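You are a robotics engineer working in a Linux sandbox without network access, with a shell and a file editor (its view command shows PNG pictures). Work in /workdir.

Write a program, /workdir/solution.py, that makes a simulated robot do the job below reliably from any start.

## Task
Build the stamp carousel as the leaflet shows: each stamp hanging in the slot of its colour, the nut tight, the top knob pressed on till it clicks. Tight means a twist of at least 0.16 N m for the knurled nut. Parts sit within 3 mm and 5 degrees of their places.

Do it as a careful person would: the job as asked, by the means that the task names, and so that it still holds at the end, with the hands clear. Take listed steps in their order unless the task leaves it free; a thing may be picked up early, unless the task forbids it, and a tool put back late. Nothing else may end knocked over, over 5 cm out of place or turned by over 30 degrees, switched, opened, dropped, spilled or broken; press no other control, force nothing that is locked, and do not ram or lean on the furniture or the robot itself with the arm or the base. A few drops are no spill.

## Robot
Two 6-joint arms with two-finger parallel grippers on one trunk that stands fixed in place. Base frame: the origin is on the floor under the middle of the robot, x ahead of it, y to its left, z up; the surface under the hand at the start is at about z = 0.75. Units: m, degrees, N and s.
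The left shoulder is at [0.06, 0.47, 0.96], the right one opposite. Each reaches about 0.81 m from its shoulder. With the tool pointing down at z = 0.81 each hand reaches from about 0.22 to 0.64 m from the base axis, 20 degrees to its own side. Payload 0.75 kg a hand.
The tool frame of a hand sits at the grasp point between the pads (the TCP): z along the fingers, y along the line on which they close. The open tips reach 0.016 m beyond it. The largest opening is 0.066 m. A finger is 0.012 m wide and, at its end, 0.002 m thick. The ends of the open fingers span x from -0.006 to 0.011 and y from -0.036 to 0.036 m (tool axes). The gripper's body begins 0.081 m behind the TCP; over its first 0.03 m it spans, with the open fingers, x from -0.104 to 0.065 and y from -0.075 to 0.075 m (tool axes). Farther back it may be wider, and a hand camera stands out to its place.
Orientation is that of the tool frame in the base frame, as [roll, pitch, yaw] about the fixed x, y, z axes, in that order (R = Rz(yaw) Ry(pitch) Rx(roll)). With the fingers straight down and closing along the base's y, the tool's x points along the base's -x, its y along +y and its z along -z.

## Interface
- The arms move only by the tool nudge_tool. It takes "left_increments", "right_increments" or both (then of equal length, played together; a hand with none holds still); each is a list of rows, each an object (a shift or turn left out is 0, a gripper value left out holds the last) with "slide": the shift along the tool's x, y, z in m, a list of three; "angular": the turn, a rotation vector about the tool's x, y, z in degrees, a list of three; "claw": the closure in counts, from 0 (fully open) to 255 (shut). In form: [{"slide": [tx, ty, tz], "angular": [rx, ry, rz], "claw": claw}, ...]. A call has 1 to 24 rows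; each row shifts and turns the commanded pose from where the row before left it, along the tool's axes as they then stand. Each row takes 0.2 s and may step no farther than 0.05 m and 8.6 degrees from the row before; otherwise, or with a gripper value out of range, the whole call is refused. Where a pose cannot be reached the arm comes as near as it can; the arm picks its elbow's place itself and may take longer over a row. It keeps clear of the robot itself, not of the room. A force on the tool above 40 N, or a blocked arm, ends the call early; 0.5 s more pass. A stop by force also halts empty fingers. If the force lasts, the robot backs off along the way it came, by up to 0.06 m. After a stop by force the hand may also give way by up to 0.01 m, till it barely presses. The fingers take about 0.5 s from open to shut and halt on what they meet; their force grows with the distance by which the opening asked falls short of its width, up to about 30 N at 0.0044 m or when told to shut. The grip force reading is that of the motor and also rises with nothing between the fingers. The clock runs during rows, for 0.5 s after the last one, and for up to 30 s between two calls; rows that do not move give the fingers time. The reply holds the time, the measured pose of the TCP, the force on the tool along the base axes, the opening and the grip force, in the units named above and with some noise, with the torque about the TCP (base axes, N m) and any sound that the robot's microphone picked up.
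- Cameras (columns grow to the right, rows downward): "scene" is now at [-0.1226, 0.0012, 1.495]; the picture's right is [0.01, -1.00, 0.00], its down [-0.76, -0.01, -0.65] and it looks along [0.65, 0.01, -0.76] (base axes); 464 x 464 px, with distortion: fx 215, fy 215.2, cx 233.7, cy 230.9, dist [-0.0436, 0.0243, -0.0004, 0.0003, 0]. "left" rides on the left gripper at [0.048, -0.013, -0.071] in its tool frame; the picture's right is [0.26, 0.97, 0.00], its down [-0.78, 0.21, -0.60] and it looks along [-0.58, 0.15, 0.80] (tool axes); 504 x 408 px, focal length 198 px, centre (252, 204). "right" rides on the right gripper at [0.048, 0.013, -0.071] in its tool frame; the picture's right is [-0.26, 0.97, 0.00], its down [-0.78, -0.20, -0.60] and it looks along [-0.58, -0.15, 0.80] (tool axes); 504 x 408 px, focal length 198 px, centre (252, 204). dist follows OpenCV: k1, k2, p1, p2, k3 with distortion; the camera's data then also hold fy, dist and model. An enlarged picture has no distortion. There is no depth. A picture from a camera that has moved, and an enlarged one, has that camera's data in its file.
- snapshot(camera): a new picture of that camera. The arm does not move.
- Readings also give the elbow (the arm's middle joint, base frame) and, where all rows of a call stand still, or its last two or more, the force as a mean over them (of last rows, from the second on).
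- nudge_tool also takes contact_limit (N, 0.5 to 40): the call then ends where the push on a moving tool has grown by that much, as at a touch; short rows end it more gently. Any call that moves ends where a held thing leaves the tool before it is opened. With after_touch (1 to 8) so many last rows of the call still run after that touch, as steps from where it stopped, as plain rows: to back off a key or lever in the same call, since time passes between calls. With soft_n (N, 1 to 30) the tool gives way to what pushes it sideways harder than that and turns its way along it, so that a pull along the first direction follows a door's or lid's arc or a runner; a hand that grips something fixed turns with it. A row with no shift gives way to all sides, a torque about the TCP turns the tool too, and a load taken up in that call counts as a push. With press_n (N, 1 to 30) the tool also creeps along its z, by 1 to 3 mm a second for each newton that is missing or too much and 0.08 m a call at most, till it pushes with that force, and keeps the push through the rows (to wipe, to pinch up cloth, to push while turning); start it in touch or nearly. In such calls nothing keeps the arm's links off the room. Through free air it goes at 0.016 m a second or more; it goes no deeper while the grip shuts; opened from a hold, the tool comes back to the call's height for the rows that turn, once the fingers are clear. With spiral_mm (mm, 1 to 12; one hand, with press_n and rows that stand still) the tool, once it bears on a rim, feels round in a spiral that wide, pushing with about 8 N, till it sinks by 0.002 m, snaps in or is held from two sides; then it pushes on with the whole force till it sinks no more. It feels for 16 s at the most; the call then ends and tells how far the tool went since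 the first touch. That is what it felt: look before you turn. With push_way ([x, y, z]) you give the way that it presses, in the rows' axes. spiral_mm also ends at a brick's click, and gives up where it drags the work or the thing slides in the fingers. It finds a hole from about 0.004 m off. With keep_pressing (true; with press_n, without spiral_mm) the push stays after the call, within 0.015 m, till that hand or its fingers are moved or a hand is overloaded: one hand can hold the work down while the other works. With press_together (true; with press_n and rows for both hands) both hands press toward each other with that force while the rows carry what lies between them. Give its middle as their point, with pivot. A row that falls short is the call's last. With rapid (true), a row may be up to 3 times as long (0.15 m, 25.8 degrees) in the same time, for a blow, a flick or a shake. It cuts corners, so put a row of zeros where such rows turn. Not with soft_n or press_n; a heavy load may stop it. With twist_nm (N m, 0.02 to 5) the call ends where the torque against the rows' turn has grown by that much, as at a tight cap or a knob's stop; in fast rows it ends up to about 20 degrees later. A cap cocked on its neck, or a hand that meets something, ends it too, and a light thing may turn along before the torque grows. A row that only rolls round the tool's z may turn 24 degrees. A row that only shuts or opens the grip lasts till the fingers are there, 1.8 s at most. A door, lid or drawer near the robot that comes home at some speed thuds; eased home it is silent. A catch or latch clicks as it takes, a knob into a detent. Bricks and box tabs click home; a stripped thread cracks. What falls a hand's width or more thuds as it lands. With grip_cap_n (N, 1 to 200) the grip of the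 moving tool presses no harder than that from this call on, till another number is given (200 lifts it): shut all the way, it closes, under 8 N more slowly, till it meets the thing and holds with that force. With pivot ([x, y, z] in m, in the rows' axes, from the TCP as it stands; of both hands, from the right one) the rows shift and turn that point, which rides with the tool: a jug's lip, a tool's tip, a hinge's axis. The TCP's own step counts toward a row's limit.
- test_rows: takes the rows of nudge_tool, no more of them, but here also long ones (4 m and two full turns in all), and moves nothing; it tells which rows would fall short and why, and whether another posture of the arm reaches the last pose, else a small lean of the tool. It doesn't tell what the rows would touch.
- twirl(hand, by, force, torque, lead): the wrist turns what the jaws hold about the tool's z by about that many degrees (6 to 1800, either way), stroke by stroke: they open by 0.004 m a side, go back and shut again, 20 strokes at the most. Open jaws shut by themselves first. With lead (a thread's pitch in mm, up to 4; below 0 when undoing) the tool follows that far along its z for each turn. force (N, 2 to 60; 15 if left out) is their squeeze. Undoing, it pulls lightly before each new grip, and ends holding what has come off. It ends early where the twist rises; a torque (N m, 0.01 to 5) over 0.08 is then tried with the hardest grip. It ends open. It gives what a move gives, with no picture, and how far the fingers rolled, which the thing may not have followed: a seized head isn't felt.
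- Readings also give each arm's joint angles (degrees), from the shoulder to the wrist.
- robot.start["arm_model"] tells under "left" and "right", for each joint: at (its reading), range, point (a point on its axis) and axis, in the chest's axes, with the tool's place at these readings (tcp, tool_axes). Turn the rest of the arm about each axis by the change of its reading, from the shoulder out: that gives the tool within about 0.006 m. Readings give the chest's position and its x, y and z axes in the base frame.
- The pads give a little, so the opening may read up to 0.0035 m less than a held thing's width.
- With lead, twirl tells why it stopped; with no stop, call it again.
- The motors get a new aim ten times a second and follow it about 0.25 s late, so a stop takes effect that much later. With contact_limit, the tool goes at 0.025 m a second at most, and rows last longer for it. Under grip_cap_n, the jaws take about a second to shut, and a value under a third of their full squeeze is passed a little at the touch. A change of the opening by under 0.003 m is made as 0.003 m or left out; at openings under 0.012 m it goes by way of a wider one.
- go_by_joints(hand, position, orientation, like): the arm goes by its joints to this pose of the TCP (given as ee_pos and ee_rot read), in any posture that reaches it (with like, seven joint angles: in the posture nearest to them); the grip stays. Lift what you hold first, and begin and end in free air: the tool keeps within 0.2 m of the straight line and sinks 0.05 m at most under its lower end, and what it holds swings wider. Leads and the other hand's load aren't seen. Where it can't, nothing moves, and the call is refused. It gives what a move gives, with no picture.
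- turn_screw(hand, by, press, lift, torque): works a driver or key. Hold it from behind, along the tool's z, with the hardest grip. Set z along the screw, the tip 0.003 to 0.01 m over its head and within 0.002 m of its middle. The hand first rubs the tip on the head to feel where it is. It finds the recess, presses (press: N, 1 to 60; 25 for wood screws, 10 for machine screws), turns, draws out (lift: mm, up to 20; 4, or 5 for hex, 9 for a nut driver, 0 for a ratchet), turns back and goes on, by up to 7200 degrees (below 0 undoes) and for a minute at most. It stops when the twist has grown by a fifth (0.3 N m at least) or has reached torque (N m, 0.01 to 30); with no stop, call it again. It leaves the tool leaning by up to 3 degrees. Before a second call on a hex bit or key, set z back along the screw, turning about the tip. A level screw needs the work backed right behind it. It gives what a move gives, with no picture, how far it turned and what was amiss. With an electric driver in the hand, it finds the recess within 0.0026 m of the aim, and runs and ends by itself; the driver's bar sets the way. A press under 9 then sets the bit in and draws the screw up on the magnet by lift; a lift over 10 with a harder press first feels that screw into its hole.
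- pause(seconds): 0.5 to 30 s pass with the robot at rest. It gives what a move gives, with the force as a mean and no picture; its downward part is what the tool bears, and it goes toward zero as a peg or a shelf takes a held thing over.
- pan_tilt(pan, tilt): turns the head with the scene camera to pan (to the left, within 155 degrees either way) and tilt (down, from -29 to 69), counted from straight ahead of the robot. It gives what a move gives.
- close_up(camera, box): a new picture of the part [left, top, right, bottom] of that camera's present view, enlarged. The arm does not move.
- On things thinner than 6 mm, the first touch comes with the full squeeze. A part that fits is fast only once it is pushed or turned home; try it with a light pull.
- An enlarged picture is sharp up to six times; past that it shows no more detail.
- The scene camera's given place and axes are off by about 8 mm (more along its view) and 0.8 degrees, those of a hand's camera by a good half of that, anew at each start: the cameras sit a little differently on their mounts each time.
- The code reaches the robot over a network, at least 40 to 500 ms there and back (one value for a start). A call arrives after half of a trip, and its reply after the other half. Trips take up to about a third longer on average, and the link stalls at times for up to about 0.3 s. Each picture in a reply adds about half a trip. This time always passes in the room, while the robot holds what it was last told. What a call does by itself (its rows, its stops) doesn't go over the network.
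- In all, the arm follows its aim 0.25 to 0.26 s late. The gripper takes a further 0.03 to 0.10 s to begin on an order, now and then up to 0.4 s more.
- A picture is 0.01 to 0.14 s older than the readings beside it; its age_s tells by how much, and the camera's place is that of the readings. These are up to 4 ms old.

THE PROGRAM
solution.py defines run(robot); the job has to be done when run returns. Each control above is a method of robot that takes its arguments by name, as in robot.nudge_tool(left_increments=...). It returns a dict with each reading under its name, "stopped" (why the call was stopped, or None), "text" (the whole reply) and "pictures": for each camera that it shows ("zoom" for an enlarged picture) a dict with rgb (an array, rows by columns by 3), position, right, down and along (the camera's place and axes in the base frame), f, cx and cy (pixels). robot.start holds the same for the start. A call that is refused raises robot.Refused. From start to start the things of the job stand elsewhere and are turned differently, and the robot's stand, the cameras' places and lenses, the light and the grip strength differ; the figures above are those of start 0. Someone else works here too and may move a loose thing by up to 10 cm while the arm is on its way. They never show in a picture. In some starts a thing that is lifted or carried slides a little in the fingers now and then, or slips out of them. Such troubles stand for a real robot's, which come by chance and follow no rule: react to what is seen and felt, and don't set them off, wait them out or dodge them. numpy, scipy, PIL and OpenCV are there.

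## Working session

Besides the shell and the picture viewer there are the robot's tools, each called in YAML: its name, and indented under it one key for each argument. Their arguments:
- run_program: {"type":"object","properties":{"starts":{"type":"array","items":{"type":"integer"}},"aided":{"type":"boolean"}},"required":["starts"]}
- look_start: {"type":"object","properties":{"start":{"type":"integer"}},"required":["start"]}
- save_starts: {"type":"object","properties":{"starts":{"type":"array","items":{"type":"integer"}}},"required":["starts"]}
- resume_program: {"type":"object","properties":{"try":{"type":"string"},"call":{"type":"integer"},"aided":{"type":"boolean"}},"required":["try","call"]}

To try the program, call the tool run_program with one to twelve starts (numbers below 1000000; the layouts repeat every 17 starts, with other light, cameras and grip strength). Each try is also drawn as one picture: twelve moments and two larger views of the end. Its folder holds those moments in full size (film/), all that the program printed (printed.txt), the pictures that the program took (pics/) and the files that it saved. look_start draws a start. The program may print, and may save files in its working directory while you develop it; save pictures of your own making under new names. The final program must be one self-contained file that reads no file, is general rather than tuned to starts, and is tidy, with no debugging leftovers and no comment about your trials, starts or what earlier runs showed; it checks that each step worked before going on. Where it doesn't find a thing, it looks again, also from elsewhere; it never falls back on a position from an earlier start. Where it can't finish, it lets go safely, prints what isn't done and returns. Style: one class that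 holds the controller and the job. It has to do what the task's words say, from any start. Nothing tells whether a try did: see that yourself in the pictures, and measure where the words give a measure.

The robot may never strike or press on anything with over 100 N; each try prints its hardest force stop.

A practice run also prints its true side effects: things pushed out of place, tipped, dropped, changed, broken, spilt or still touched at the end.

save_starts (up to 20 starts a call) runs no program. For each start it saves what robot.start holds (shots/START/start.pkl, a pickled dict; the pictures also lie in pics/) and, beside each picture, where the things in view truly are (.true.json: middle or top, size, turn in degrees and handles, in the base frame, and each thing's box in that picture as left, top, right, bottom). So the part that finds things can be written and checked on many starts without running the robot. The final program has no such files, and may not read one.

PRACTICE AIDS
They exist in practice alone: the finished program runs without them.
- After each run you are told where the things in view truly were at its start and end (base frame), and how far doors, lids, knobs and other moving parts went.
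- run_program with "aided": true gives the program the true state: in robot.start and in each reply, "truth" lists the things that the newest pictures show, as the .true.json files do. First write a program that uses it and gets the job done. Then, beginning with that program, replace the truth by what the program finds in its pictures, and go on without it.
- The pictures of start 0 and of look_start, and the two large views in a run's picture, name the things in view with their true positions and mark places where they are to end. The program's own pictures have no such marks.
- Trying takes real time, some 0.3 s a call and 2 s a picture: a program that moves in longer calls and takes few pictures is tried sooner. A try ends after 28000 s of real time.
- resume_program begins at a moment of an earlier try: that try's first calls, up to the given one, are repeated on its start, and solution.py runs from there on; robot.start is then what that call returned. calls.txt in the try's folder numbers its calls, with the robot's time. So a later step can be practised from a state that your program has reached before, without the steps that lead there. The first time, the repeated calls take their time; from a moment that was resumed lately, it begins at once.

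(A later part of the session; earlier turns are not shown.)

```bash
cd /workdir; cat dev/src/30_vision* dev/src/40_calib*
```

```text
    # ------------------------------------------------------------------ pictures

    def make_view(self, eye, picture):
        view = Record(eye=eye, rgb=picture["rgb"], maps={}, f=picture["f"],
                      things=[Record(**vars(thing)) for thing in self.things.values()],
                      centre=np.array([picture["cx"], picture["cy"]]),
                      given=(np.array(picture["position"]),
                             self.frame([picture[key] for key in ("right", "down", "along")])))
        if eye is not self.head:
            rotation = view.given[1] @ eye.mount[1].T
            view.q = self.joints_at(eye, view.given[0] - rotation @ eye.mount[0], rotation, eye.q)
            view.width = eye.width
        self.place_camera(view)
        return view

    def place_camera(self, view):
        eye = view.eye
        if eye is self.head:
            view.tool, mount = (np.zeros(3), np.eye(3)), view.given
        else:
            view.tool, mount = self.tool(eye, view.q), eye.mount
        view.position = view.tool[0] + view.tool[1] @ (mount[0] + eye.errors[-6:-3])
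        view.rotation = view.tool[1] @ self.spin(eye.errors[-3:]) @ mount[1]

    @staticmethod
    def project(view, points):
        local = (points - view.position) @ view.rotation
        return view.centre + view.f * local[..., :2] / np.maximum(local[..., 2:], 1e-3)

    def look(self, eye, point=None, size=0.0):
        """A new picture; with points, enlarged so that it shows size metres around them."""
        if point is None:
            return self.make_view(eye, self.robot.snapshot(camera=eye.name)["pictures"][eye.name])
        whole = eye.lens
        if eye is not self.head:
            whole.q = eye.q
        self.place_camera(whole)
        extent = np.array(whole.rgb.shape[1::-1])
        around = size * np.vstack([np.eye(3), -np.eye(3)])
        corners = np.clip(self.project(whole, (np.reshape(point, (-1, 1, 3)) + around).reshape(-1, 3)), 0, extent)
        part = np.clip(np.max(np.ptp(corners, axis=0) / extent), 1 / 6, 1)
        middle = (corners.min(axis=0) + corners.max(axis=0)) / 2
        corner = np.clip(middle - part * extent / 2, 0, (1 - part) * extent)
        box = [int(round(value)) for value in np.r_[corner, corner + part * extent]]
        return self.make_view(eye, self.robot.close_up(camera=eye.name, box=box)["pictures"]["zoom"])

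    def layer(self, view, level):
        """The smoothed picture at 1 / 2**level of its size, and the size of its grain."""
        if not view.maps:
            self.studied.append(view)
            if len(self.studied) > 20:
                self.studied.pop(0).maps.clear()
        if ("layer", level) not in view.maps:
            image = view.rgb.astype(np.float32)
            if level:
                image = cv2.resize(image, None, fx=0.5 ** level, fy=0.5 ** level, interpolation=cv2.INTER_AREA)
            image = cv2.GaussianBlur(image, (0, 0), 0.7)
            grain = np.median(np.linalg.norm(image[::3, 2::3] - image[::3, :-2:3], axis=2)) / 2
            view.maps["layer", level] = image, 1.5 * grain + 0.5
        return view.maps["layer", level]

    def grain_map(self, view, level):
        """Strength and doubled direction of the picture's edges, as one complex number a pixel."""
        if ("edges", level) not in view.maps:
            image, grain = self.layer(view, level)
            slope = (cv2.Sobel(image, cv2.CV_32F, 1, 0) + 1j * cv2.Sobel(image, cv2.CV_32F, 0, 1)) / 8
            edges = (slope ** 2).sum(axis=2) / ((np.abs(slope) ** 2).sum(axis=2) + grain ** 2)
            edges[[0, -1]] = edges[:, [0, -1]] = 0
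            view.maps["edges", level] = edges.astype(np.complex64)
        return view.maps["edges", level]

    def colour_at(self, view, points, percentile=50):
        """The colour at these points, or None if too few of them are in sight."""
        seen = self.in_sight(view, points)
        if seen.sum() < 10:
            return None
        column, row = self.project(view, points[seen]).astype(int).T
        return np.percentile(view.rgb[row, column], percentile, axis=0) + 1

    @staticmethod
    def tint(colours):
        return (colours + 6) / (colours + 6).sum(axis=-1, keepdims=True)

    def paint(self, thing, count=24):
        """Points that show a thing's colour: on its top, or within that end if it is not upright."""
        radius, height = np.array(self.PAINT[thing.kind]) * MM
        if thing.rotation[2, 2] < 0.7:
            radius, height = 0.7 * radius, height - 0.8 * radius
        angle = np.arange(count) * 2 * np.pi / count
        return thing.position + np.c_[radius * np.cos(angle), radius * np.sin(angle), [height] * count] @ thing.rotation.T

    # ------------------------------------------------------------------ outlines

    @staticmethod
    def circle(radius, height, spacing=1.2 * MM, centre=(0, 0), span=(0, 2 * np.pi)):
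        count = int(np.clip(radius * (span[1] - span[0]) / spacing, 6, 90))
        angle = span[0] + (np.arange(count) + 0.5) * (span[1] - span[0]) / count
        cos, sin, zero = np.cos(angle), np.sin(angle), np.zeros(count)
        return (np.c_[centre[0] + radius * cos, centre[1] + radius * sin, zero + height],
                np.c_[-sin, cos, zero])

    def make_shape(self, kind):
        """A part's sections, the cylinders (radius, bottom, top) around its bodies and all of it, and its fixed edges."""
        bodies, rings = self.PARTS[kind]
        sections = [np.array([(0, body[0][1]), *body, (0, body[-1][1])]) * MM for body in bodies]
        bulk = solids = np.array([(section[:, 0].max(), section[0, 1], section[-1, 1]) for section in sections]).reshape(-1, 3)
        curves = [self.circle(radius * MM, height * MM) for radius, height in rings]
        if kind in self.DISCS:
            disc, top = self.DISCS[kind], self.PLATE * MM
            rim, seat, slot = disc.rim * MM, disc.seat * MM, self.SLOT * MM
            along = np.linspace(seat + MM, rim - 4 * MM, 4)
            petal = [self.circle(rim, top, 5 * MM, span=(9 * MM / rim, np.pi / 3 - 9 * MM / rim)),
                     self.circle(disc.dot * MM, top, 2.5 * MM, (disc.ring * MM, 0)),
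                     self.circle(slot, top, 2.5 * MM, (seat, 0), (np.pi / 2, 1.5 * np.pi))]
            petal += [(np.c_[along, [side] * 4, [top] * 4], np.tile([1.0, 0, 0], (4, 1))) for side in (-slot, slot)]
            bulk = np.vstack([solids, [rim, 0, top]])
            for k in range(6):
                turn = self.spin(UP * k * np.pi / 3).T
                curves += [(points @ turn, tangents @ turn) for points, tangents in petal]
        return Record(bodies=[self.make_body(section) for section in sections], solids=solids, bulk=bulk,
                      curves=[np.vstack(part) for part in zip(*curves, np.zeros((2, 0, 3)))],
                      radius=max([*bulk[:, 0], *(radius * MM for radius, _ in rings)]), height=solids[:, 2].max(initial=0))

    def make_body(self, section):
        """The circles at the corners of a section, with the normals of the faces that meet there."""
        sides, circles = self.unit(np.diff(section, axis=0)), []
        for corner, before, after in zip(section[1:-1], sides, sides[1:]):
            points, tangents = self.circle(*corner, 1.5 * MM)
            normals = [self.cross(tangents, UP) * rise - UP * flare for flare, rise in (before, after)]
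            circles.append((points, tangents, *normals, np.full(len(points), before @ after < np.cos(38 * DEG))))
        return Record(section=section, circles=[np.concatenate(part) for part in zip(*circles)])

    @staticmethod
    def behind(points, eye, solids):
        """Which of the points one of these cylinders hides from the eye."""
        ray = eye - points
        rise = np.where(np.abs(ray[:, 2]) < 1e-9, 1e-9, ray[:, 2])
        nearest = -(points[:, :2] * ray[:, :2]).sum(axis=1) / np.maximum((ray[:, :2] ** 2).sum(axis=1), 1e-12)
        hidden = np.zeros(len(points), bool)
        inset = 0.3 * MM
        for radius, bottom, top in solids:
            enter, leave = np.sort([(bottom + inset - points[:, 2]) / rise, (top - inset - points[:, 2]) / rise], axis=0)
            enter, leave = np.maximum(enter, 0), np.minimum(leave, 1)
            closest = points[:, :2] + np.clip(nearest, enter, leave)[:, None] * ray[:, :2]
            hidden |= (enter < leave) & (np.linalg.norm(closest, axis=1) < radius - inset)
        return hidden

    def body_outline(self, body, eye):
        """Points and tangents of the edges and of the silhouette that an eye sees of a convex turned body."""
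        points, tangents, below, above, sharp = body.circles
        below, above = (((eye - points) * normal).sum(axis=1) > 0 for normal in (below, above))
        seen = (below ^ above) | (below & sharp)
        curves, distance = [(points[seen], tangents[seen])], np.hypot(*eye[:2]) + 1e-9
        for (radius, height), (flare, rise) in zip(body.section[1:-2], np.diff(body.section[1:-1], axis=0)):
            cosine = (radius + flare * (eye[2] - height) / rise) / distance
            count = min(round(np.hypot(flare, rise) * distance / np.linalg.norm(eye) / (1.5 * MM)), 45)
            for side in (-1, 1) if count and abs(cosine) < 1 else ():
                angle = np.arctan2(eye[1], eye[0]) + side * np.arccos(cosine)
                outward = np.array([np.cos(angle), np.sin(angle), 0])
                line, shares = outward * flare + UP * rise, (np.arange(count)[:, None] + 0.5) / count
                curves.append((outward * radius + UP * height + shares * line, np.tile(self.unit(line), (count, 1))))
        return [np.vstack(part) for part in zip(*curves)]

    def outline(self, shape, eye):
        """Points and tangents of the edges that an eye sees of a shape, all in the shape's axes."""
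        curves = []
        for number, (points, tangents) in enumerate([self.body_outline(body, eye) for body in shape.bodies] + [shape.curves]):
            seen = ~self.behind(points, eye, [solid for other, solid in enumerate(shape.solids) if other != number])
            curves.append((points[seen], tangents[seen]))
        return [np.vstack(part) for part in zip(*curves)]

    def in_sight(self, view, points):
        """Which points lie in the picture and not behind the camera's own fingers."""
        pixels = self.project(view, points)
        seen = np.all((pixels > 3) & (pixels < np.array(view.rgb.shape[1::-1]) - 3), axis=1)
        seen &= (points - view.position) @ view.rotation[:, 2] > 0.02
        if view.eye is self.head:
            return seen
        eye = (view.position - view.tool[0]) @ view.tool[1]
        ends = (points - view.tool[0]) @ view.tool[1]
        for side in (-1, 1):
            normals = self.FINGER[:, :3] * [1, side, 1]
            bounds = self.FINGER[:, 3] * MM + self.FINGER[:, 1] * view.width / 2
            room, speed = bounds - normals @ eye, (ends - eye) @ normals.T
            reach = room / np.where(np.abs(speed) < 1e-9, 1e-9, speed)
            enter = np.where(speed < 0, reach, 0).max(axis=1)
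            leave = np.where(speed >= 0, reach, 1).min(axis=1)
            seen &= enter >= np.minimum(leave, 1)
        return seen

    def visible(self, view, thing, points):
        """Which points of the thing are in sight and behind no other part."""
        seen = self.in_sight(view, points)
        ray = self.middle(thing) - view.position
        for other in view.things:
            shape, lever = self.shapes[other.kind], self.middle(other) - view.position
            aside = np.linalg.norm(self.cross(lever, self.unit(ray)))
            reach = sum(np.hypot(each.radius, each.height / 2) for each in (shape, self.shapes[thing.kind]))
            if other.name != thing.name and other.place != "lost" and aside < reach:
                seen &= ~self.behind((points - other.position) @ other.rotation,
                                     (view.position - other.position) @ other.rotation, shape.bulk)
        return seen

    def middle(self, thing):
        return thing.position + thing.rotation[:, 2] * self.shapes[thing.kind].height / 2

    def contour(self, view, thing):
        """The thing's visible edge points, and the direction in which each is measured."""
        points, tangents = self.outline(self.shapes[thing.kind], (view.position - thing.position) @ thing.rotation)
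        points = thing.position + points @ thing.rotation.T
        across = self.unit(self.cross(points - view.position, tangents @ thing.rotation.T))
        return points, across

    def edges(self, view, thing, reach):
        """Finds the picture's edges within reach of the thing's outline.

        Returns how each moves with the thing's shift and turn, its offset, its strength and the pixel size.
        """
        points, across = self.contour(view, thing)
        seen = self.visible(view, thing, points)
        if seen.sum() < 8:
            return None
        points, across = points[seen], across[seen]
        normal = (across @ view.rotation)[:, :2]
        pixel = (points - view.position) @ view.rotation[:, 2] * np.linalg.norm(normal, axis=1) / view.f
        normal = self.unit(normal)
        size = np.median(pixel)
        reach = max(reach, 1.6 * size)
        level = int(np.clip(np.log2(reach / size / 3), 0, 3))
        image, grain = self.layer(view, level)
        steps = np.linspace(-1.2, 1.2, 25) * reach
        spots = (self.project(view, points)[:, None] + steps[:, None] * (normal / pixel[:, None])[:, None]) / 2 ** level
        profile = sum(cv2.remap(image, (spots - 0.5 + side * normal[:, None, ::-1] * [1, -1]).astype(np.float32), None,
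                                cv2.INTER_CUBIC, borderMode=cv2.BORDER_REPLICATE) for side in (-1, 0, 1)) / 3
        step = steps[1] - steps[0]
        slope = np.linalg.norm(profile[:, 2:] - profile[:, :-2], axis=2) * (pixel * 2 ** level / (2 * step))[:, None]
        before, peak, after = slope[:, :-2], slope[:, 1:-1], slope[:, 2:]
        merit = (peak >= before) * (peak > after) * peak / (peak + 3 * grain) * np.exp(-(steps[2:-2] / reach) ** 2)
        best = np.arange(len(points)), merit.argmax(axis=1)
        before, peak, after = before[best], peak[best], after[best]
        offset = steps[2:-2][best[1]] + step * np.clip((after - before) / (2 * (2 * peak - before - after) + 1e-9), -1, 1)
        strength = (merit[best] > 0) * peak ** 2 / (peak ** 2 + grain ** 2)
        return np.c_[across, self.cross(points - thing.position, across)], offset, strength, size

    def fit(self, views, thing, shift=(3, 3, 0.5), turn=(0, 0, 0), reaches=(2.0, 1.2, 0.7, 0.6), axes=np.eye(3)):
        """A copy of the thing, moved onto its edges. It may shift and turn by about so many mm and degrees."""
        found = Record(**vars(thing))
        both = np.kron(np.eye(2), axes)
        prior = both / (np.r_[np.array(shift) * MM, np.array(turn) * DEG] + 1e-6) ** 2 @ both.T
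        for reach in np.array(reaches) * MM:
            sightings = [self.edges(view, found, reach) for view in views]
            used = [view for view, edges in zip(views, sightings) if edges]
            sightings = [edges for edges in sightings if edges]
            if not sightings:
                found.quality = found.support = 0
                return found
            rows, offset, strength = (np.concatenate(part) for part in list(zip(*sightings))[:3])
            pixel = np.concatenate([np.full(len(edges[1]), edges[3]) for edges in sightings])
            moved = np.r_[found.position - thing.position, self.angle_of(found.rotation @ thing.rotation.T)]
            scale, step = np.maximum(0.35 * reach, 0.5 * pixel), np.zeros(6)
            for _ in range(4):
                weight = strength / (1 + ((offset - rows @ step) / scale) ** 2) ** 2 / (3 * scale) ** 2
                step = np.linalg.solve((rows.T * weight) @ rows + prior, rows.T @ (weight * offset) - prior @ moved)
            found.position, found.rotation = found.position + step[:3], self.spin(step[3:]) @ found.rotation
        found.support = len(offset)
        found.quality = np.average([self.match(view, found) for view in used], weights=[len(edges[1]) for edges in sightings])
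        return found

    def match(self, view, thing):
        return self.evidence(view, thing, np.zeros((1, 3)), 0.7 * MM, True)[0]

    def evidence(self, view, thing, shifts, step, masked=False):
        """How well the thing's outline matches the picture at each of these shifts, from -1 to 1."""
        points, across = self.contour(view, thing)
        pick = np.flatnonzero(self.visible(view, thing, points)) if masked else np.arange(len(points))
        if len(pick) < 8:
            return np.zeros(len(shifts))
        pick = pick[np.linspace(0, len(pick) - 1, min(len(pick), 110)).astype(int)]
        normal = across[pick] @ view.rotation
        normal = normal[:, 0] - 1j * normal[:, 1]
        local = ((points[pick] - view.position) @ view.rotation).astype(np.float32)
        level = int(np.clip(np.log2(step * view.f / max(local[:, 2].mean(), 0.02)) + 0.2, 0, 3))
        edges = self.grain_map(view, level)
        moved = (shifts @ view.rotation).astype(np.float32)
        scale = np.float32(view.f / 2 ** level) / np.maximum(local[:, 2] + moved[:, 2:], np.float32(0.02))
        column, row = (np.clip((local[:, k] + moved[:, k:k + 1]) * scale + np.float32(view.centre[k] / 2 ** level),
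                               0, edges.shape[1 - k] - 1).astype(np.int32) for k in (0, 1))
        pattern = ((normal / np.abs(normal)) ** 2 / len(pick)).astype(np.complex64)
        return (edges.ravel()[row * edges.shape[1] + column] @ pattern).real

    @staticmethod
    def grid(radius, step):
        line = np.arange(-round(radius / step), round(radius / step) + 1) * step
        return np.stack([*np.meshgrid(line, line, indexing="ij"), np.zeros((len(line),) * 2)], axis=-1)

    @staticmethod
    def make_thing(kind, position, name=None, place="desk", **more):
        return Record(kind=kind, name=name or kind, position=np.array(position, float), rotation=np.eye(3),
                      quality=0, support=0, place=place, **more)

    @staticmethod
    def moved(thing, shift):
        return Record(**{**vars(thing), "position": thing.position + shift})

    def resting(self, kind, spot, level, lean=0.0, yaw=0.0, name=None):
        """A part on a surface, its middle above the spot and its top leaning by lean toward the bearing yaw."""
        thing = self.make_thing(kind, [0, 0, 0], name)
        thing.rotation = self.spin(UP * yaw) @ self.spin([0, lean, 0])
        lowest = min((body.section @ [-abs(np.sin(lean)), np.cos(lean)]).min() for body in self.shapes[kind].bodies)
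        thing.position = np.r_[spot - self.middle(thing)[:2], level - lowest]
        return thing

    def sweep(self, views, model, low, high, count, step=1.5 * MM, taken=()):
        """The best places in a rectangle of the desk for a part that rests at the origin, away from the taken things."""
        shape = self.shapes[model.kind]
        distance = min(np.linalg.norm(view.position - np.r_[(low + high) / 2, self.DESK]) for view in views)
        patch = self.grid(min(0.09 * distance, np.max(high - low) / 2), step)
        pitch = len(patch) * step
        centres = [np.arange(low[k] + pitch / 2, high[k] + pitch / 2, pitch) for k in (0, 1)]
        scores = np.zeros((len(centres[0]), len(centres[1]), *patch.shape[:2]), np.float32)
        for i, j in np.ndindex(*scores.shape[:2]):
            thing = self.moved(model, [centres[0][i], centres[1][j], 0])
            spots = self.middle(thing) + patch.reshape(-1, 3)
            total, seen = np.zeros(len(spots)), np.zeros(len(spots))
            for view in views:
                inside = self.in_sight(view, spots)
                if inside.any():
                    total[inside] += np.maximum(self.evidence(view, thing, patch.reshape(-1, 3)[inside], step), 0) ** 3
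                    seen += inside
            scores[i, j] = np.cbrt(total / np.maximum(seen, 1)).reshape(patch.shape[:2])
        scores = scores.transpose(0, 2, 1, 3).reshape(len(centres[0]) * len(patch), -1)
        origin = np.array([centres[0][0], centres[1][0], 0]) + patch[0, 0]
        for other in taken:
            i, j = (self.middle(other) - origin)[:2] / step
            cv2.circle(scores, (int(j), int(i)), int((self.shapes[other.kind].radius + shape.radius / 2) / step), 0, -1)
        places = []
        for _ in range(count):
            i, j = np.unravel_index(scores.argmax(), scores.shape)
            places.append(self.moved(model, origin + [i * step, j * step, 0]))
            places[-1].score = scores[i, j]
            cv2.circle(scores, (int(j), int(i)), int(min(shape.radius, 20 * MM) / step), 0, -1)
        return places

    def search(self, views, thing, radius, step=1.0 * MM, yaws=(0,)):
        """A copy of the thing at its best match within radius, turned by one of the yaws."""
        shifts = self.grid(radius, step).reshape(-1, 3)
        best = Record(score=-1)
        for yaw in yaws:
            trial = Record(**vars(thing))
            trial.rotation = self.spin(UP * yaw) @ thing.rotation
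            scores = np.mean([self.evidence(view, trial, shifts, step, radius < 12 * MM) for view in views], axis=0)
            trial.position, trial.score = thing.position + shifts[scores.argmax()], scores.max()
            best = max(best, trial, key=lambda found: found.score)
        return best

    # ------------------------------------------------------------------ calibration

    def make_marks(self, views):
        """Landmarks: the top of each stamp and each dot of the discs, with the tint that these views show."""
        marks = []
        for thing in self.things.values():
            if thing.kind == "stamp":
                marks.append(self.make_thing("cap", thing.position + UP * self.shapes["stamp"].height, thing.name,
                                             level=self.TRAY + 51 * MM, play=2.5 * MM))
            elif thing.kind in self.DISCS:
                marks += [self.make_thing("dot", self.slot_point(thing, slot, self.DISCS[thing.kind].ring), thing.name,
                                          level=self.TRAY + self.PLATE * MM, play=0.1 * MM) for slot in range(6)]
        for mark in marks:
            mark.view = self.seeing(views, mark)[0]
            mark.tint = self.tint(self.colour_at(mark.view, self.paint(mark)))
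        return marks

    def sighting(self, view, mark, position, doubt):
        local = (position - view.position) @ view.rotation
        return Record(view=view, mark=mark, ray=self.unit(local), doubt=np.hypot(doubt, 0.2 * local[2] / view.f))

    def match_marks(self, view, marks, radius):
        """Where the view shows the marks: all shift alike within radius, each by its outline and its tint."""
        step, slack = 1.5 * MM, 7
        shifts = self.grid(radius, step)
        flat, image, maps = shifts.reshape(-1, 3), self.layer(view, 0)[0], []
        for mark in marks:
            pixels = self.project(view, self.paint(mark, 6) + flat[:, None]).astype(np.float32)
            tints = self.tint(cv2.remap(image, pixels, None, cv2.INTER_NEAREST).mean(axis=1))
            alike = np.exp(-(np.linalg.norm(tints - mark.tint, axis=1) / 0.13) ** 2)
            maps.append((np.maximum(self.evidence(view, mark, flat, step), 0) * alike).reshape(shifts.shape[:2]))
        disc = cv2.getStructuringElement(cv2.MORPH_ELLIPSE, (2 * slack + 1,) * 2)
        total = sum(cv2.dilate(scores.astype(np.float32), disc) ** 2 for scores in maps)
        near = np.linalg.norm(shifts - flat[cv2.GaussianBlur(total, (0, 0), 3).argmax()], axis=2) <= (slack + 3) * step
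        return [(mark, mark.position + shifts[near][scores[near].argmax()])
                for mark, scores in zip(marks, maps) if scores[near].max() > 0.3]

    def sight_marks(self, view, marks, radius=0):
        """The directions in which a view sees the marks, looked for within radius."""
        seen = [mark for mark, inside in zip(marks, self.in_sight(view, np.array([m.position for m in marks])))
                if inside and self.unit(view.position - mark.position)[2] > 0.25]
        guesses = self.match_marks(view, seen, radius) if radius and seen else [(mark, mark.position) for mark in seen]
        sightings = []
        for mark, position in guesses:
            found = self.fit([view], self.make_thing(mark.kind, position, mark.name), (3, 3, 3),
                             reaches=(1.8, 1.0, 0.7) if radius else (1.0, 0.7))
            if found.quality > 0.5 and found.support > 0.75 * len(self.contour(view, found)[0]):
                sightings.append(self.sighting(view, mark, found.position, 0.15 * MM))
        return sightings

    def camera_motion(self, view):
        """How the camera shifts and turns with each of its eye's errors."""
        motion = np.kron(np.eye(2), view.tool[1])
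        if view.eye is self.head:
            return motion
        arm = view.eye
        joints = self.jacobian(view.position, *self.chain(arm, view.q + self.bend(arm, view.q))[2:])
        return np.hstack([joints, (joints * self.load(arm, view.q))[:, [1, 2, 4]], motion])

    def adjust(self, sightings, marks, tolerances=(8, 4, 2, 1.5, 1.5)):
        """Finds the errors of the arms and cameras, and the marks' places, that explain the sightings."""
        eyes = self.arms + [self.head]
        columns, size = {}, 0
        for item, count in [(eye, len(eye.errors)) for eye in eyes] + [(mark, 3) for mark in marks]:
            columns[id(item)], size = slice(size, size + count), size + count
        views = list({id(sighting.view): sighting.view for sighting in sightings}.values())
        spread = np.concatenate([eye.spread for eye in eyes] + [[1, 1, mark.play] for mark in marks])
        for tolerance in tolerances:
            motions = {id(view): self.camera_motion(view) for view in views}
            rows, misses = np.zeros((len(sightings), 3, size)), np.zeros((len(sightings), 3))
            for row, miss, sighting in zip(rows, misses, sightings):
                view, mark = sighting.view, sighting.mark
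                ray, lever = view.rotation @ sighting.ray, mark.position - view.position
                across = (np.eye(3) - np.outer(ray, ray)) / sighting.doubt
                motion = motions[id(view)]
                miss[:] = across @ lever
                row[:, columns[id(mark)]] = across
                row[:, columns[id(view.eye)]] = -across @ (motion[:3] + self.cross(motion[3:].T, lever).T)
                sighting.miss = np.linalg.norm(miss) * sighting.doubt
            prior = np.concatenate([eye.errors for eye in eyes] + [[0, 0, m.position[2] - m.level] for m in marks])
            rows, step = rows.reshape(-1, size), np.zeros(size)
            for stage in (4, 2, 1):
                left = np.linalg.norm(misses + (rows @ step).reshape(-1, 3), axis=1)
                weighted = rows.T * np.repeat(1 / (1 + (left / (stage * tolerance)) ** 2), 3)
                step = -np.linalg.solve(weighted @ rows + np.diag(spread ** -2), weighted @ misses.ravel() + prior / spread ** 2)
            for eye in eyes:
                eye.errors += step[columns[id(eye)]]
            for mark in marks:
                mark.position = mark.position + step[columns[id(mark)]]
            for view in views:
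                self.place_camera(view)
```

```bash
cd /workdir; cat dev/src/50_survey*
```

```text
    # ------------------------------------------------------------------ finding the parts

    def overview(self, rows=(-0.45, -0.18, 0.09, 0.36, 0.6)):
        """Enlarged pictures of the desk from the scene camera, with the hands out of the way."""
        for arm in self.arms:
            self.park(arm)
        return [self.look(self.head, np.array([0.43, y, self.DESK + 0.03]), 0.17) for y in rows]

    def seeing(self, views, thing, count=8):
        """The sharpest of the views that have the thing's middle in sight."""
        middle = self.middle(thing)
        return sorted((view for view in views if self.in_sight(view, middle[None])[0]),
                      key=lambda view: np.linalg.norm(middle - view.position) / view.f)[:count]

    def find_disc(self, views, kind, low, high):
        """The likeliest places of a disc in a rectangle of the desk, the best first."""
        discs = []
        for place in self.sweep(views, self.make_thing(kind + " rim", UP * self.TRAY), low, high, 2):
            near = self.seeing(views, place)
            if near:
                disc = self.search(near, self.make_thing(kind, place.position), 3 * MM, yaws=np.arange(0, 60, 2) * DEG)
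                discs.append(self.fit(near, disc, (3, 3, 2), (0, 0, 3)))
        return sorted(discs, key=lambda disc: -disc.quality)

    def slot_point(self, disc, slot, radius):
        """The point on a disc's top that lies radius mm from its middle, on the line of this slot."""
        angle = slot * np.pi / 3
        return disc.position + disc.rotation @ np.array([radius * np.cos(angle), radius * np.sin(angle), self.PLATE]) * MM

    def viewpoint(self, arm, point, tilt=0, turn=0, distance=0.1, room=0.03):
        """A pose from which the hand's camera sees the point, clear of the parts and as close to the wish as can be."""
        points, cylinders = self.carried(arm), self.obstacles()
        for ease in (1, 0.8, 0.6, 0.4, 0.2, 0):
            pose = self.within_reach(arm, self.pose(arm, point, self.bare(tilt * ease, distance), turn), 0)
            while self.clearance([pose], points, cylinders, self.RIM) < room:
                pose.point[2] += 0.01
                pose = self.within_reach(arm, pose, 0)
            if self.comfortable(arm, pose):
                break
        return pose

    def find_landmarks(self, views):
        """Finds the stamps, the discs and the foot in the scene camera's pictures."""
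        low, high = np.array([0.18, -0.6]), np.array([0.7, 0.72])
        for number, stamp in enumerate(self.sweep(views, self.make_thing("stamp", UP * (self.TRAY - MM)), low, high, 12)):
            stamp.name = f"stamp {number}"
            self.things[stamp.name] = self.fit(self.seeing(views, stamp), stamp, (3, 3, 1))
        for kind in self.DISCS:
            self.things[kind] = self.find_disc(views, kind, low, high)[0]
        self.things["foot"] = self.sweep(views, self.make_thing("foot", UP * self.DESK), low, high, 1)[0]
        self.back = self.things["foot"].position[0] + 0.07

    def calibrate(self):
        """Shows each hand's camera the landmarks with the wrist turned and tilted in many ways."""
        self.survey = self.overview()
        self.find_landmarks(self.survey)
        marks = self.make_marks(self.survey)
        sightings = [self.sighting(mark.view, mark, mark.position, MM) for mark in marks]
        tour = [(0, 0, 0.15), (15, 0, 0.11), (5, 35, 0.12), (0, 75, 0.12), (30, 35, 0.12), (38, 0, 0.12),
                (30, -35, 0.12), (0, -70, 0.12), (-12, 0, 0.12)]
        for arm in self.arms:
            spots = np.array(sorted((mark.position for mark in marks), key=lambda p: np.linalg.norm(p - arm.shoulder)))
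            stops = [(spots[:12].mean(axis=0), *wish) for wish in tour]
            stops += [(spots[:2].mean(axis=0), 0, 0, 0.1), (spots[9:12].mean(axis=0), 30, 0, 0.09)]
            for number, (point, *wish) in enumerate(stops):
                self.travel(arm, self.viewpoint(arm, point, *wish, room=0.04), margin=0.03)
                self.survey.append(self.look(arm))
                sightings += self.sight_marks(self.survey[-1], marks, 0.04 if number else 0.08)
                self.adjust(sightings, marks, (8, 3))
                self.survey.append(self.look(arm, point, 0.1))
            self.park(arm)
        for _ in range(3):
            for view in self.survey:
                self.place_camera(view)
            sightings = [found for view in self.survey for found in self.sight_marks(view, marks)]
            self.adjust(sightings, marks)
            self.level_marks(marks, sightings)
        self.check_calibration(sightings)
        self.name_parts(marks)

    def check_calibration(self, sightings):
        for eye in (*self.arms, self.head):
            if sum(sighting.view.eye is eye and sighting.miss < MM for sighting in sightings) < 15:
                raise RuntimeError(f"the {eye.name} camera does not see the landmarks where the others do")

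    def level_marks(self, marks, sightings):
        """Ties each well seen stamp to the surface that it stands on."""
        for mark in marks:
            if mark.kind == "cap" and sum(sighting.mark is mark for sighting in sightings) > 5:
                base = mark.position[2] - 52 * MM
                level = min((self.DESK, self.TRAY), key=lambda z: abs(z - base))
                if abs(level - base) < 1.8 * MM:
                    mark.level, mark.play = level + 52 * MM, 0.15 * MM

    def shade(self, views, thing):
        """The logarithm of a thing's colour against white, from the views with the least glare on it."""
        shades = []
        for view in views:
            colour = self.colour_at(view, self.paint(thing)[self.visible(view, thing, self.paint(thing))])
            if colour is not None and thing.kind == "stamp":
                label = np.vstack([self.circle(radius * MM, 52 * MM)[0] for radius in (2, 3, 4, 6)])
                white = self.colour_at(view, thing.position + label @ thing.rotation.T, 85)
                shades += [np.log((colour + 5) / (white + 5))] if white is not None else []
            elif colour is not None:
                shades.append(np.log((colour + 5) / self.WHITE))
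        return np.percentile(shades, 25, axis=0) if shades else np.full(3, np.nan)

    def unlike(self, shades, names):
        """How far shades are from the colours of these names; a change of brightness counts less than one of hue."""
        gap = shades - np.log(np.array([self.COLOURS[name] for name in names]) / 100)
        return np.nan_to_num(np.linalg.norm(gap - 0.5 * gap.mean(axis=-1, keepdims=True), axis=-1), nan=0.6)

    def name_slots(self, views, disc):
        """Turns the disc by whole slots, so that its first slot is that of its first colour."""
        model = self.DISCS[disc.kind]
        shades = np.array([self.shade(views, self.make_thing("dot", self.slot_point(disc, slot, model.ring), disc.name))
                           for slot in range(6)])
        seen, costs = ~np.isnan(shades[:, 0]), []
        if seen.sum() < 3:
            return
        for first in range(6):
            colours = np.roll(model.colours, first)[seen]
            light = np.median(shades[seen] - np.log([self.COLOURS[colour] for colour in colours]) + np.log(100), axis=0)
            costs.append(np.minimum(self.unlike(shades[seen] - light, colours), 0.6).sum() + 0.2 * (first > 0))
        disc.rotation = disc.rotation @ self.spin(UP * np.argmin(costs) * np.pi / 3)

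    def name_parts(self, marks):
        """Gives the stamps and the slots their colours, and all landmarks their calibrated places."""
        caps, stamps = [mark for mark in marks if mark.kind == "cap"], []
        for cap in caps:
            stamps.append(self.things.pop(cap.name))
            stamps[-1].position = cap.position - UP * self.shapes["stamp"].height
        for view in self.survey:
            view.things = stamps
        colours = [colour for model in self.DISCS.values() for colour in model.colours]
        shades = np.array([self.shade([view for view in self.seeing(self.survey, stamp, 18)
                                       if self.match(view, stamp) > 0.3], stamp) for stamp in stamps])
        for row, column in zip(*linear_sum_assignment(self.unlike(shades[:, None], colours) ** 2)):
            stamps[row].name = colours[column]
            self.things[colours[column]] = stamps[row]
        scene = [view for view in self.survey if view.eye is self.head]
        for name in (*self.DISCS, "foot"):
            thing = self.things[name]
            thing.position[2] = self.TRAY if name in self.DISCS else self.DESK
            thing = self.search(self.seeing(scene, thing), thing, 0.04)
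            views = self.seeing(self.survey, thing)
            self.things[name] = self.fit(views, thing, (2, 2, 0.2), (0, 0, 3 * (name in self.DISCS)))
            if name in self.DISCS:
                self.name_slots(views, self.things[name])

    def kind_of(self, name):
        return name if name in self.PARTS else "stamp"

    def stances(self, name, spot, level, leans, step):
        """The part resting at a spot with each of these leans, toward bearings that are step degrees apart."""
        return [self.resting(self.kind_of(name), spot, level, lean * DEG, yaw * DEG, name)
                for lean in leans for yaw in (range(0, 360, step) if lean % 180 else [0])]

    def mismatch(self, views, thing):
        """What a wrong colour takes off the quality of a thing's fit."""
        return 0.3 * self.unlike(self.shade(views, thing), [thing.name])[0] if thing.name in self.COLOURS else 0

    def candidates(self, views, name, low, high, leans=(0,)):
        """Where in a rectangle of the desk the views show this part, the likeliest place first."""
        if name in self.DISCS:
            places = self.find_disc(views, name, low, high)
        else:
            others = [thing for thing in self.things.values() if thing.name != name and thing.place != "lost"]
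            levels = [(self.DESK + self.TRAY) / 2] if any(leans) else [self.DESK, self.TRAY]
            step = 15 if self.shapes[self.kind_of(name)].height > 0.03 else 60
            places = [place for level in levels for model in self.stances(name, (0, 0), level, leans, step)
                      for place in self.sweep(views, model, low, high, 16, 2 * MM, others)]
            places.sort(key=lambda place: self.mismatch(self.seeing(views, place, 3), place) - place.score)
            places = [self.fit(self.seeing(views, place), place, (2, 2, 0.3 + 2 * any(leans)), [6 * any(leans)] * 3)
                      for place in places[:16]]
        merits = [place.quality - self.mismatch(self.seeing(views, place), place) for place in places]
        ranked = []
        for index in np.argsort(merits)[::-1]:
            middle = self.middle(places[index])
            if merits[index] > 0.15 and all(np.linalg.norm(middle - self.middle(other)) > 0.015 for other in ranked):
                ranked.append(places[index])
        return ranked

    def close_look(self, eye, thing, spare=8 * MM):
        return self.look(eye, thing.position + self.skin(thing.kind) @ thing.rotation.T, spare)

    def yaws(self, thing):
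        return np.arange(-30, 30, 2) * DEG if thing.kind in self.DISCS else (0,)

    def confirm(self, views, thing, radius=7 * MM, tilt=0.0):
        """The thing as the views show it close to where it is expected, or None."""
        guess = self.search(views, thing, radius, yaws=self.yaws(thing))
        found = self.fit(views, guess, (3, 3, 1), (tilt, tilt, 3 if thing.kind in self.DISCS else tilt))
        return found if found.quality > 0.45 else None

    def nearer(self, point):
        return min(self.arms, key=lambda arm: np.linalg.norm(point - arm.shoulder))

    def explained(self, views, thing):
        """How many more of the thing's edge points lie right on an edge of the pictures than chance would put there."""
        sightings = filter(None, (self.edges(view, thing, 0.6 * MM) for view in views))
        return sum((strength * np.exp(-(offset / (0.25 * MM)) ** 2) - 0.3).sum() for _, offset, strength, _ in sightings)

    def likeliest(self, views, fits):
        """The first of the fits, unless another one explains the pictures clearly better."""
        scores = [self.explained(views, fit) for fit in fits]
        return fits[np.argmax(scores) if max(scores) > 1.15 * scores[0] + 4 else 0]

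    def recognise(self, views, guess):
        """The part as it stands, leans or lies near the guess."""
        def best_of(trials):
            fits = [self.fit(views, trial, (3, 3, 3), (8, 8, 8), (3, 2, 1.2, 0.7, 0.6)) for trial in trials]
            return max(map(self.better_end_up, fits),
                       key=lambda fit: self.explained(views, fit) * (1 + 0.05 * self.is_upright(fit)))

        level, leans = (self.DESK + self.TRAY) / 2, (0, *self.FALLEN.get(guess.kind, ()))
        stances = [guess] + self.stances(guess.name, self.middle(guess)[:2], level, leans, 30)
        stances = [self.search(views, stance, 0.012, 1.5 * MM) for stance in stances]
        found = best_of(sorted(stances, key=lambda stance: -stance.score)[:16])
        if guess.kind in ("nut", "knob") or found.quality < 0.65:
            middle = self.middle(found)
            stances = self.stances(guess.name, middle[:2], level, range(0, 181, 20), 20)
            found = best_of([found] + [self.moved(stance, middle - self.middle(stance)) for stance in stances])
        found = best_of([found])
        if self.is_upright(found):
            found.rotation = np.eye(3)
            found = self.fit(views, found, (2, 2, 2))
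        return found

    def better_end_up(self, thing):
        """Counts the upper end as the top of a part whose two ends are alike."""
        if thing.kind in self.REVERSIBLE and thing.rotation[2, 2] < 0:
            thing.position = 2 * self.middle(thing) - thing.position
            thing.rotation = thing.rotation * [1, -1, -1]
        return thing

    def inspect(self, guess):
        """Looks at a place from two sides. Returns the part as it is there, or None."""
        arm, views = self.nearer(guess.position), []
        self.open_to(arm, self.OPENING)
        for turn, tilt in ((40, 0), (-20, 15)):
            self.travel(arm, self.viewpoint(arm, self.middle(guess), tilt, turn, 0.09))
            views.append(self.close_look(arm, guess, 0.016))
        found = self.confirm(views, guess, tilt=3) if guess.kind in self.DISCS else self.recognise(views, guess)
        if found is None or found.quality - self.mismatch(views, found) < 0.45:
            return None
        if guess.kind in self.DISCS:
            self.name_slots(views, found)
        found.place = "desk"
        return found

    @staticmethod
    def is_upright(thing):
        return thing.rotation[2, 2] > np.cos(8 * DEG)

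    def scan(self, low, high):
        """Pictures of a rectangle of the desk, from the scene camera and then from the nearer hand."""
        for arm in self.arms:
            self.park(arm)
        counts = np.ceil((high - low) / 0.2).astype(int)
        spots = [np.r_[low + (np.array(cell) + 0.5) * (high - low) / counts, self.TRAY + 0.01] for cell in np.ndindex(*counts)]
        views = [self.look(self.head, spot, 0.11) for spot in spots]
        for spot in sorted(spots, key=lambda spot: spot[1]):
            arm = self.nearer(spot)
            self.travel(arm, self.viewpoint(arm, spot, 0, 0, 0.16), margin=0.03)
            views.append(self.look(arm, spot, 0.11))
        return views

    def find(self, name):
        """Looks for a lost part where it last was, then around there, then all over the desk."""
        last, foot = self.things[name], self.things["foot"].position
        front, back = np.array([foot[0] - 0.26, -0.7]), np.array([foot[0] + 0.24, 0.7])
        found = self.inspect(last) if last.position[2] < self.ABOVE_PARTS - 0.02 else None
        for reach in (0.15, 0.4):
            if found:
                break
            low, high = np.maximum(last.position[:2] - reach, front), np.minimum(last.position[:2] + reach, back)
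            views = self.scan(low, high)
            for leans in filter(None, [(0,), self.FALLEN.get(last.kind)]):
                if not found:
                    found = next(filter(None, map(self.inspect, self.candidates(views, name, low, high, leans)[:3])), None)
        if not found:
            raise RuntimeError(f"the {name} is nowhere to be seen")
        self.things[name] = found

    def find_small_parts(self):
        """Looks for the sleeves, the washer, the nut and the knob around the stamps."""
        stamps = np.array([thing.position[:2] for thing in self.things.values() if thing.kind == "stamp"])
        self.stock = np.r_[stamps.mean(axis=0), self.TRAY]
        views = [view for view in self.survey if view.eye is self.head]
        views += [view for view in self.survey if view.eye is self.right][::4]
        for name in ("long sleeve", "short sleeve", "washer", "nut", "knob"):
            places = self.candidates(views, name, stamps.min(axis=0) - [0.12, 0.24], stamps.max(axis=0) + 0.1)
            found = next(filter(None, map(self.inspect, places[:3])), None)
            self.things[name] = found or self.make_thing(name, self.stock, place="lost")
```

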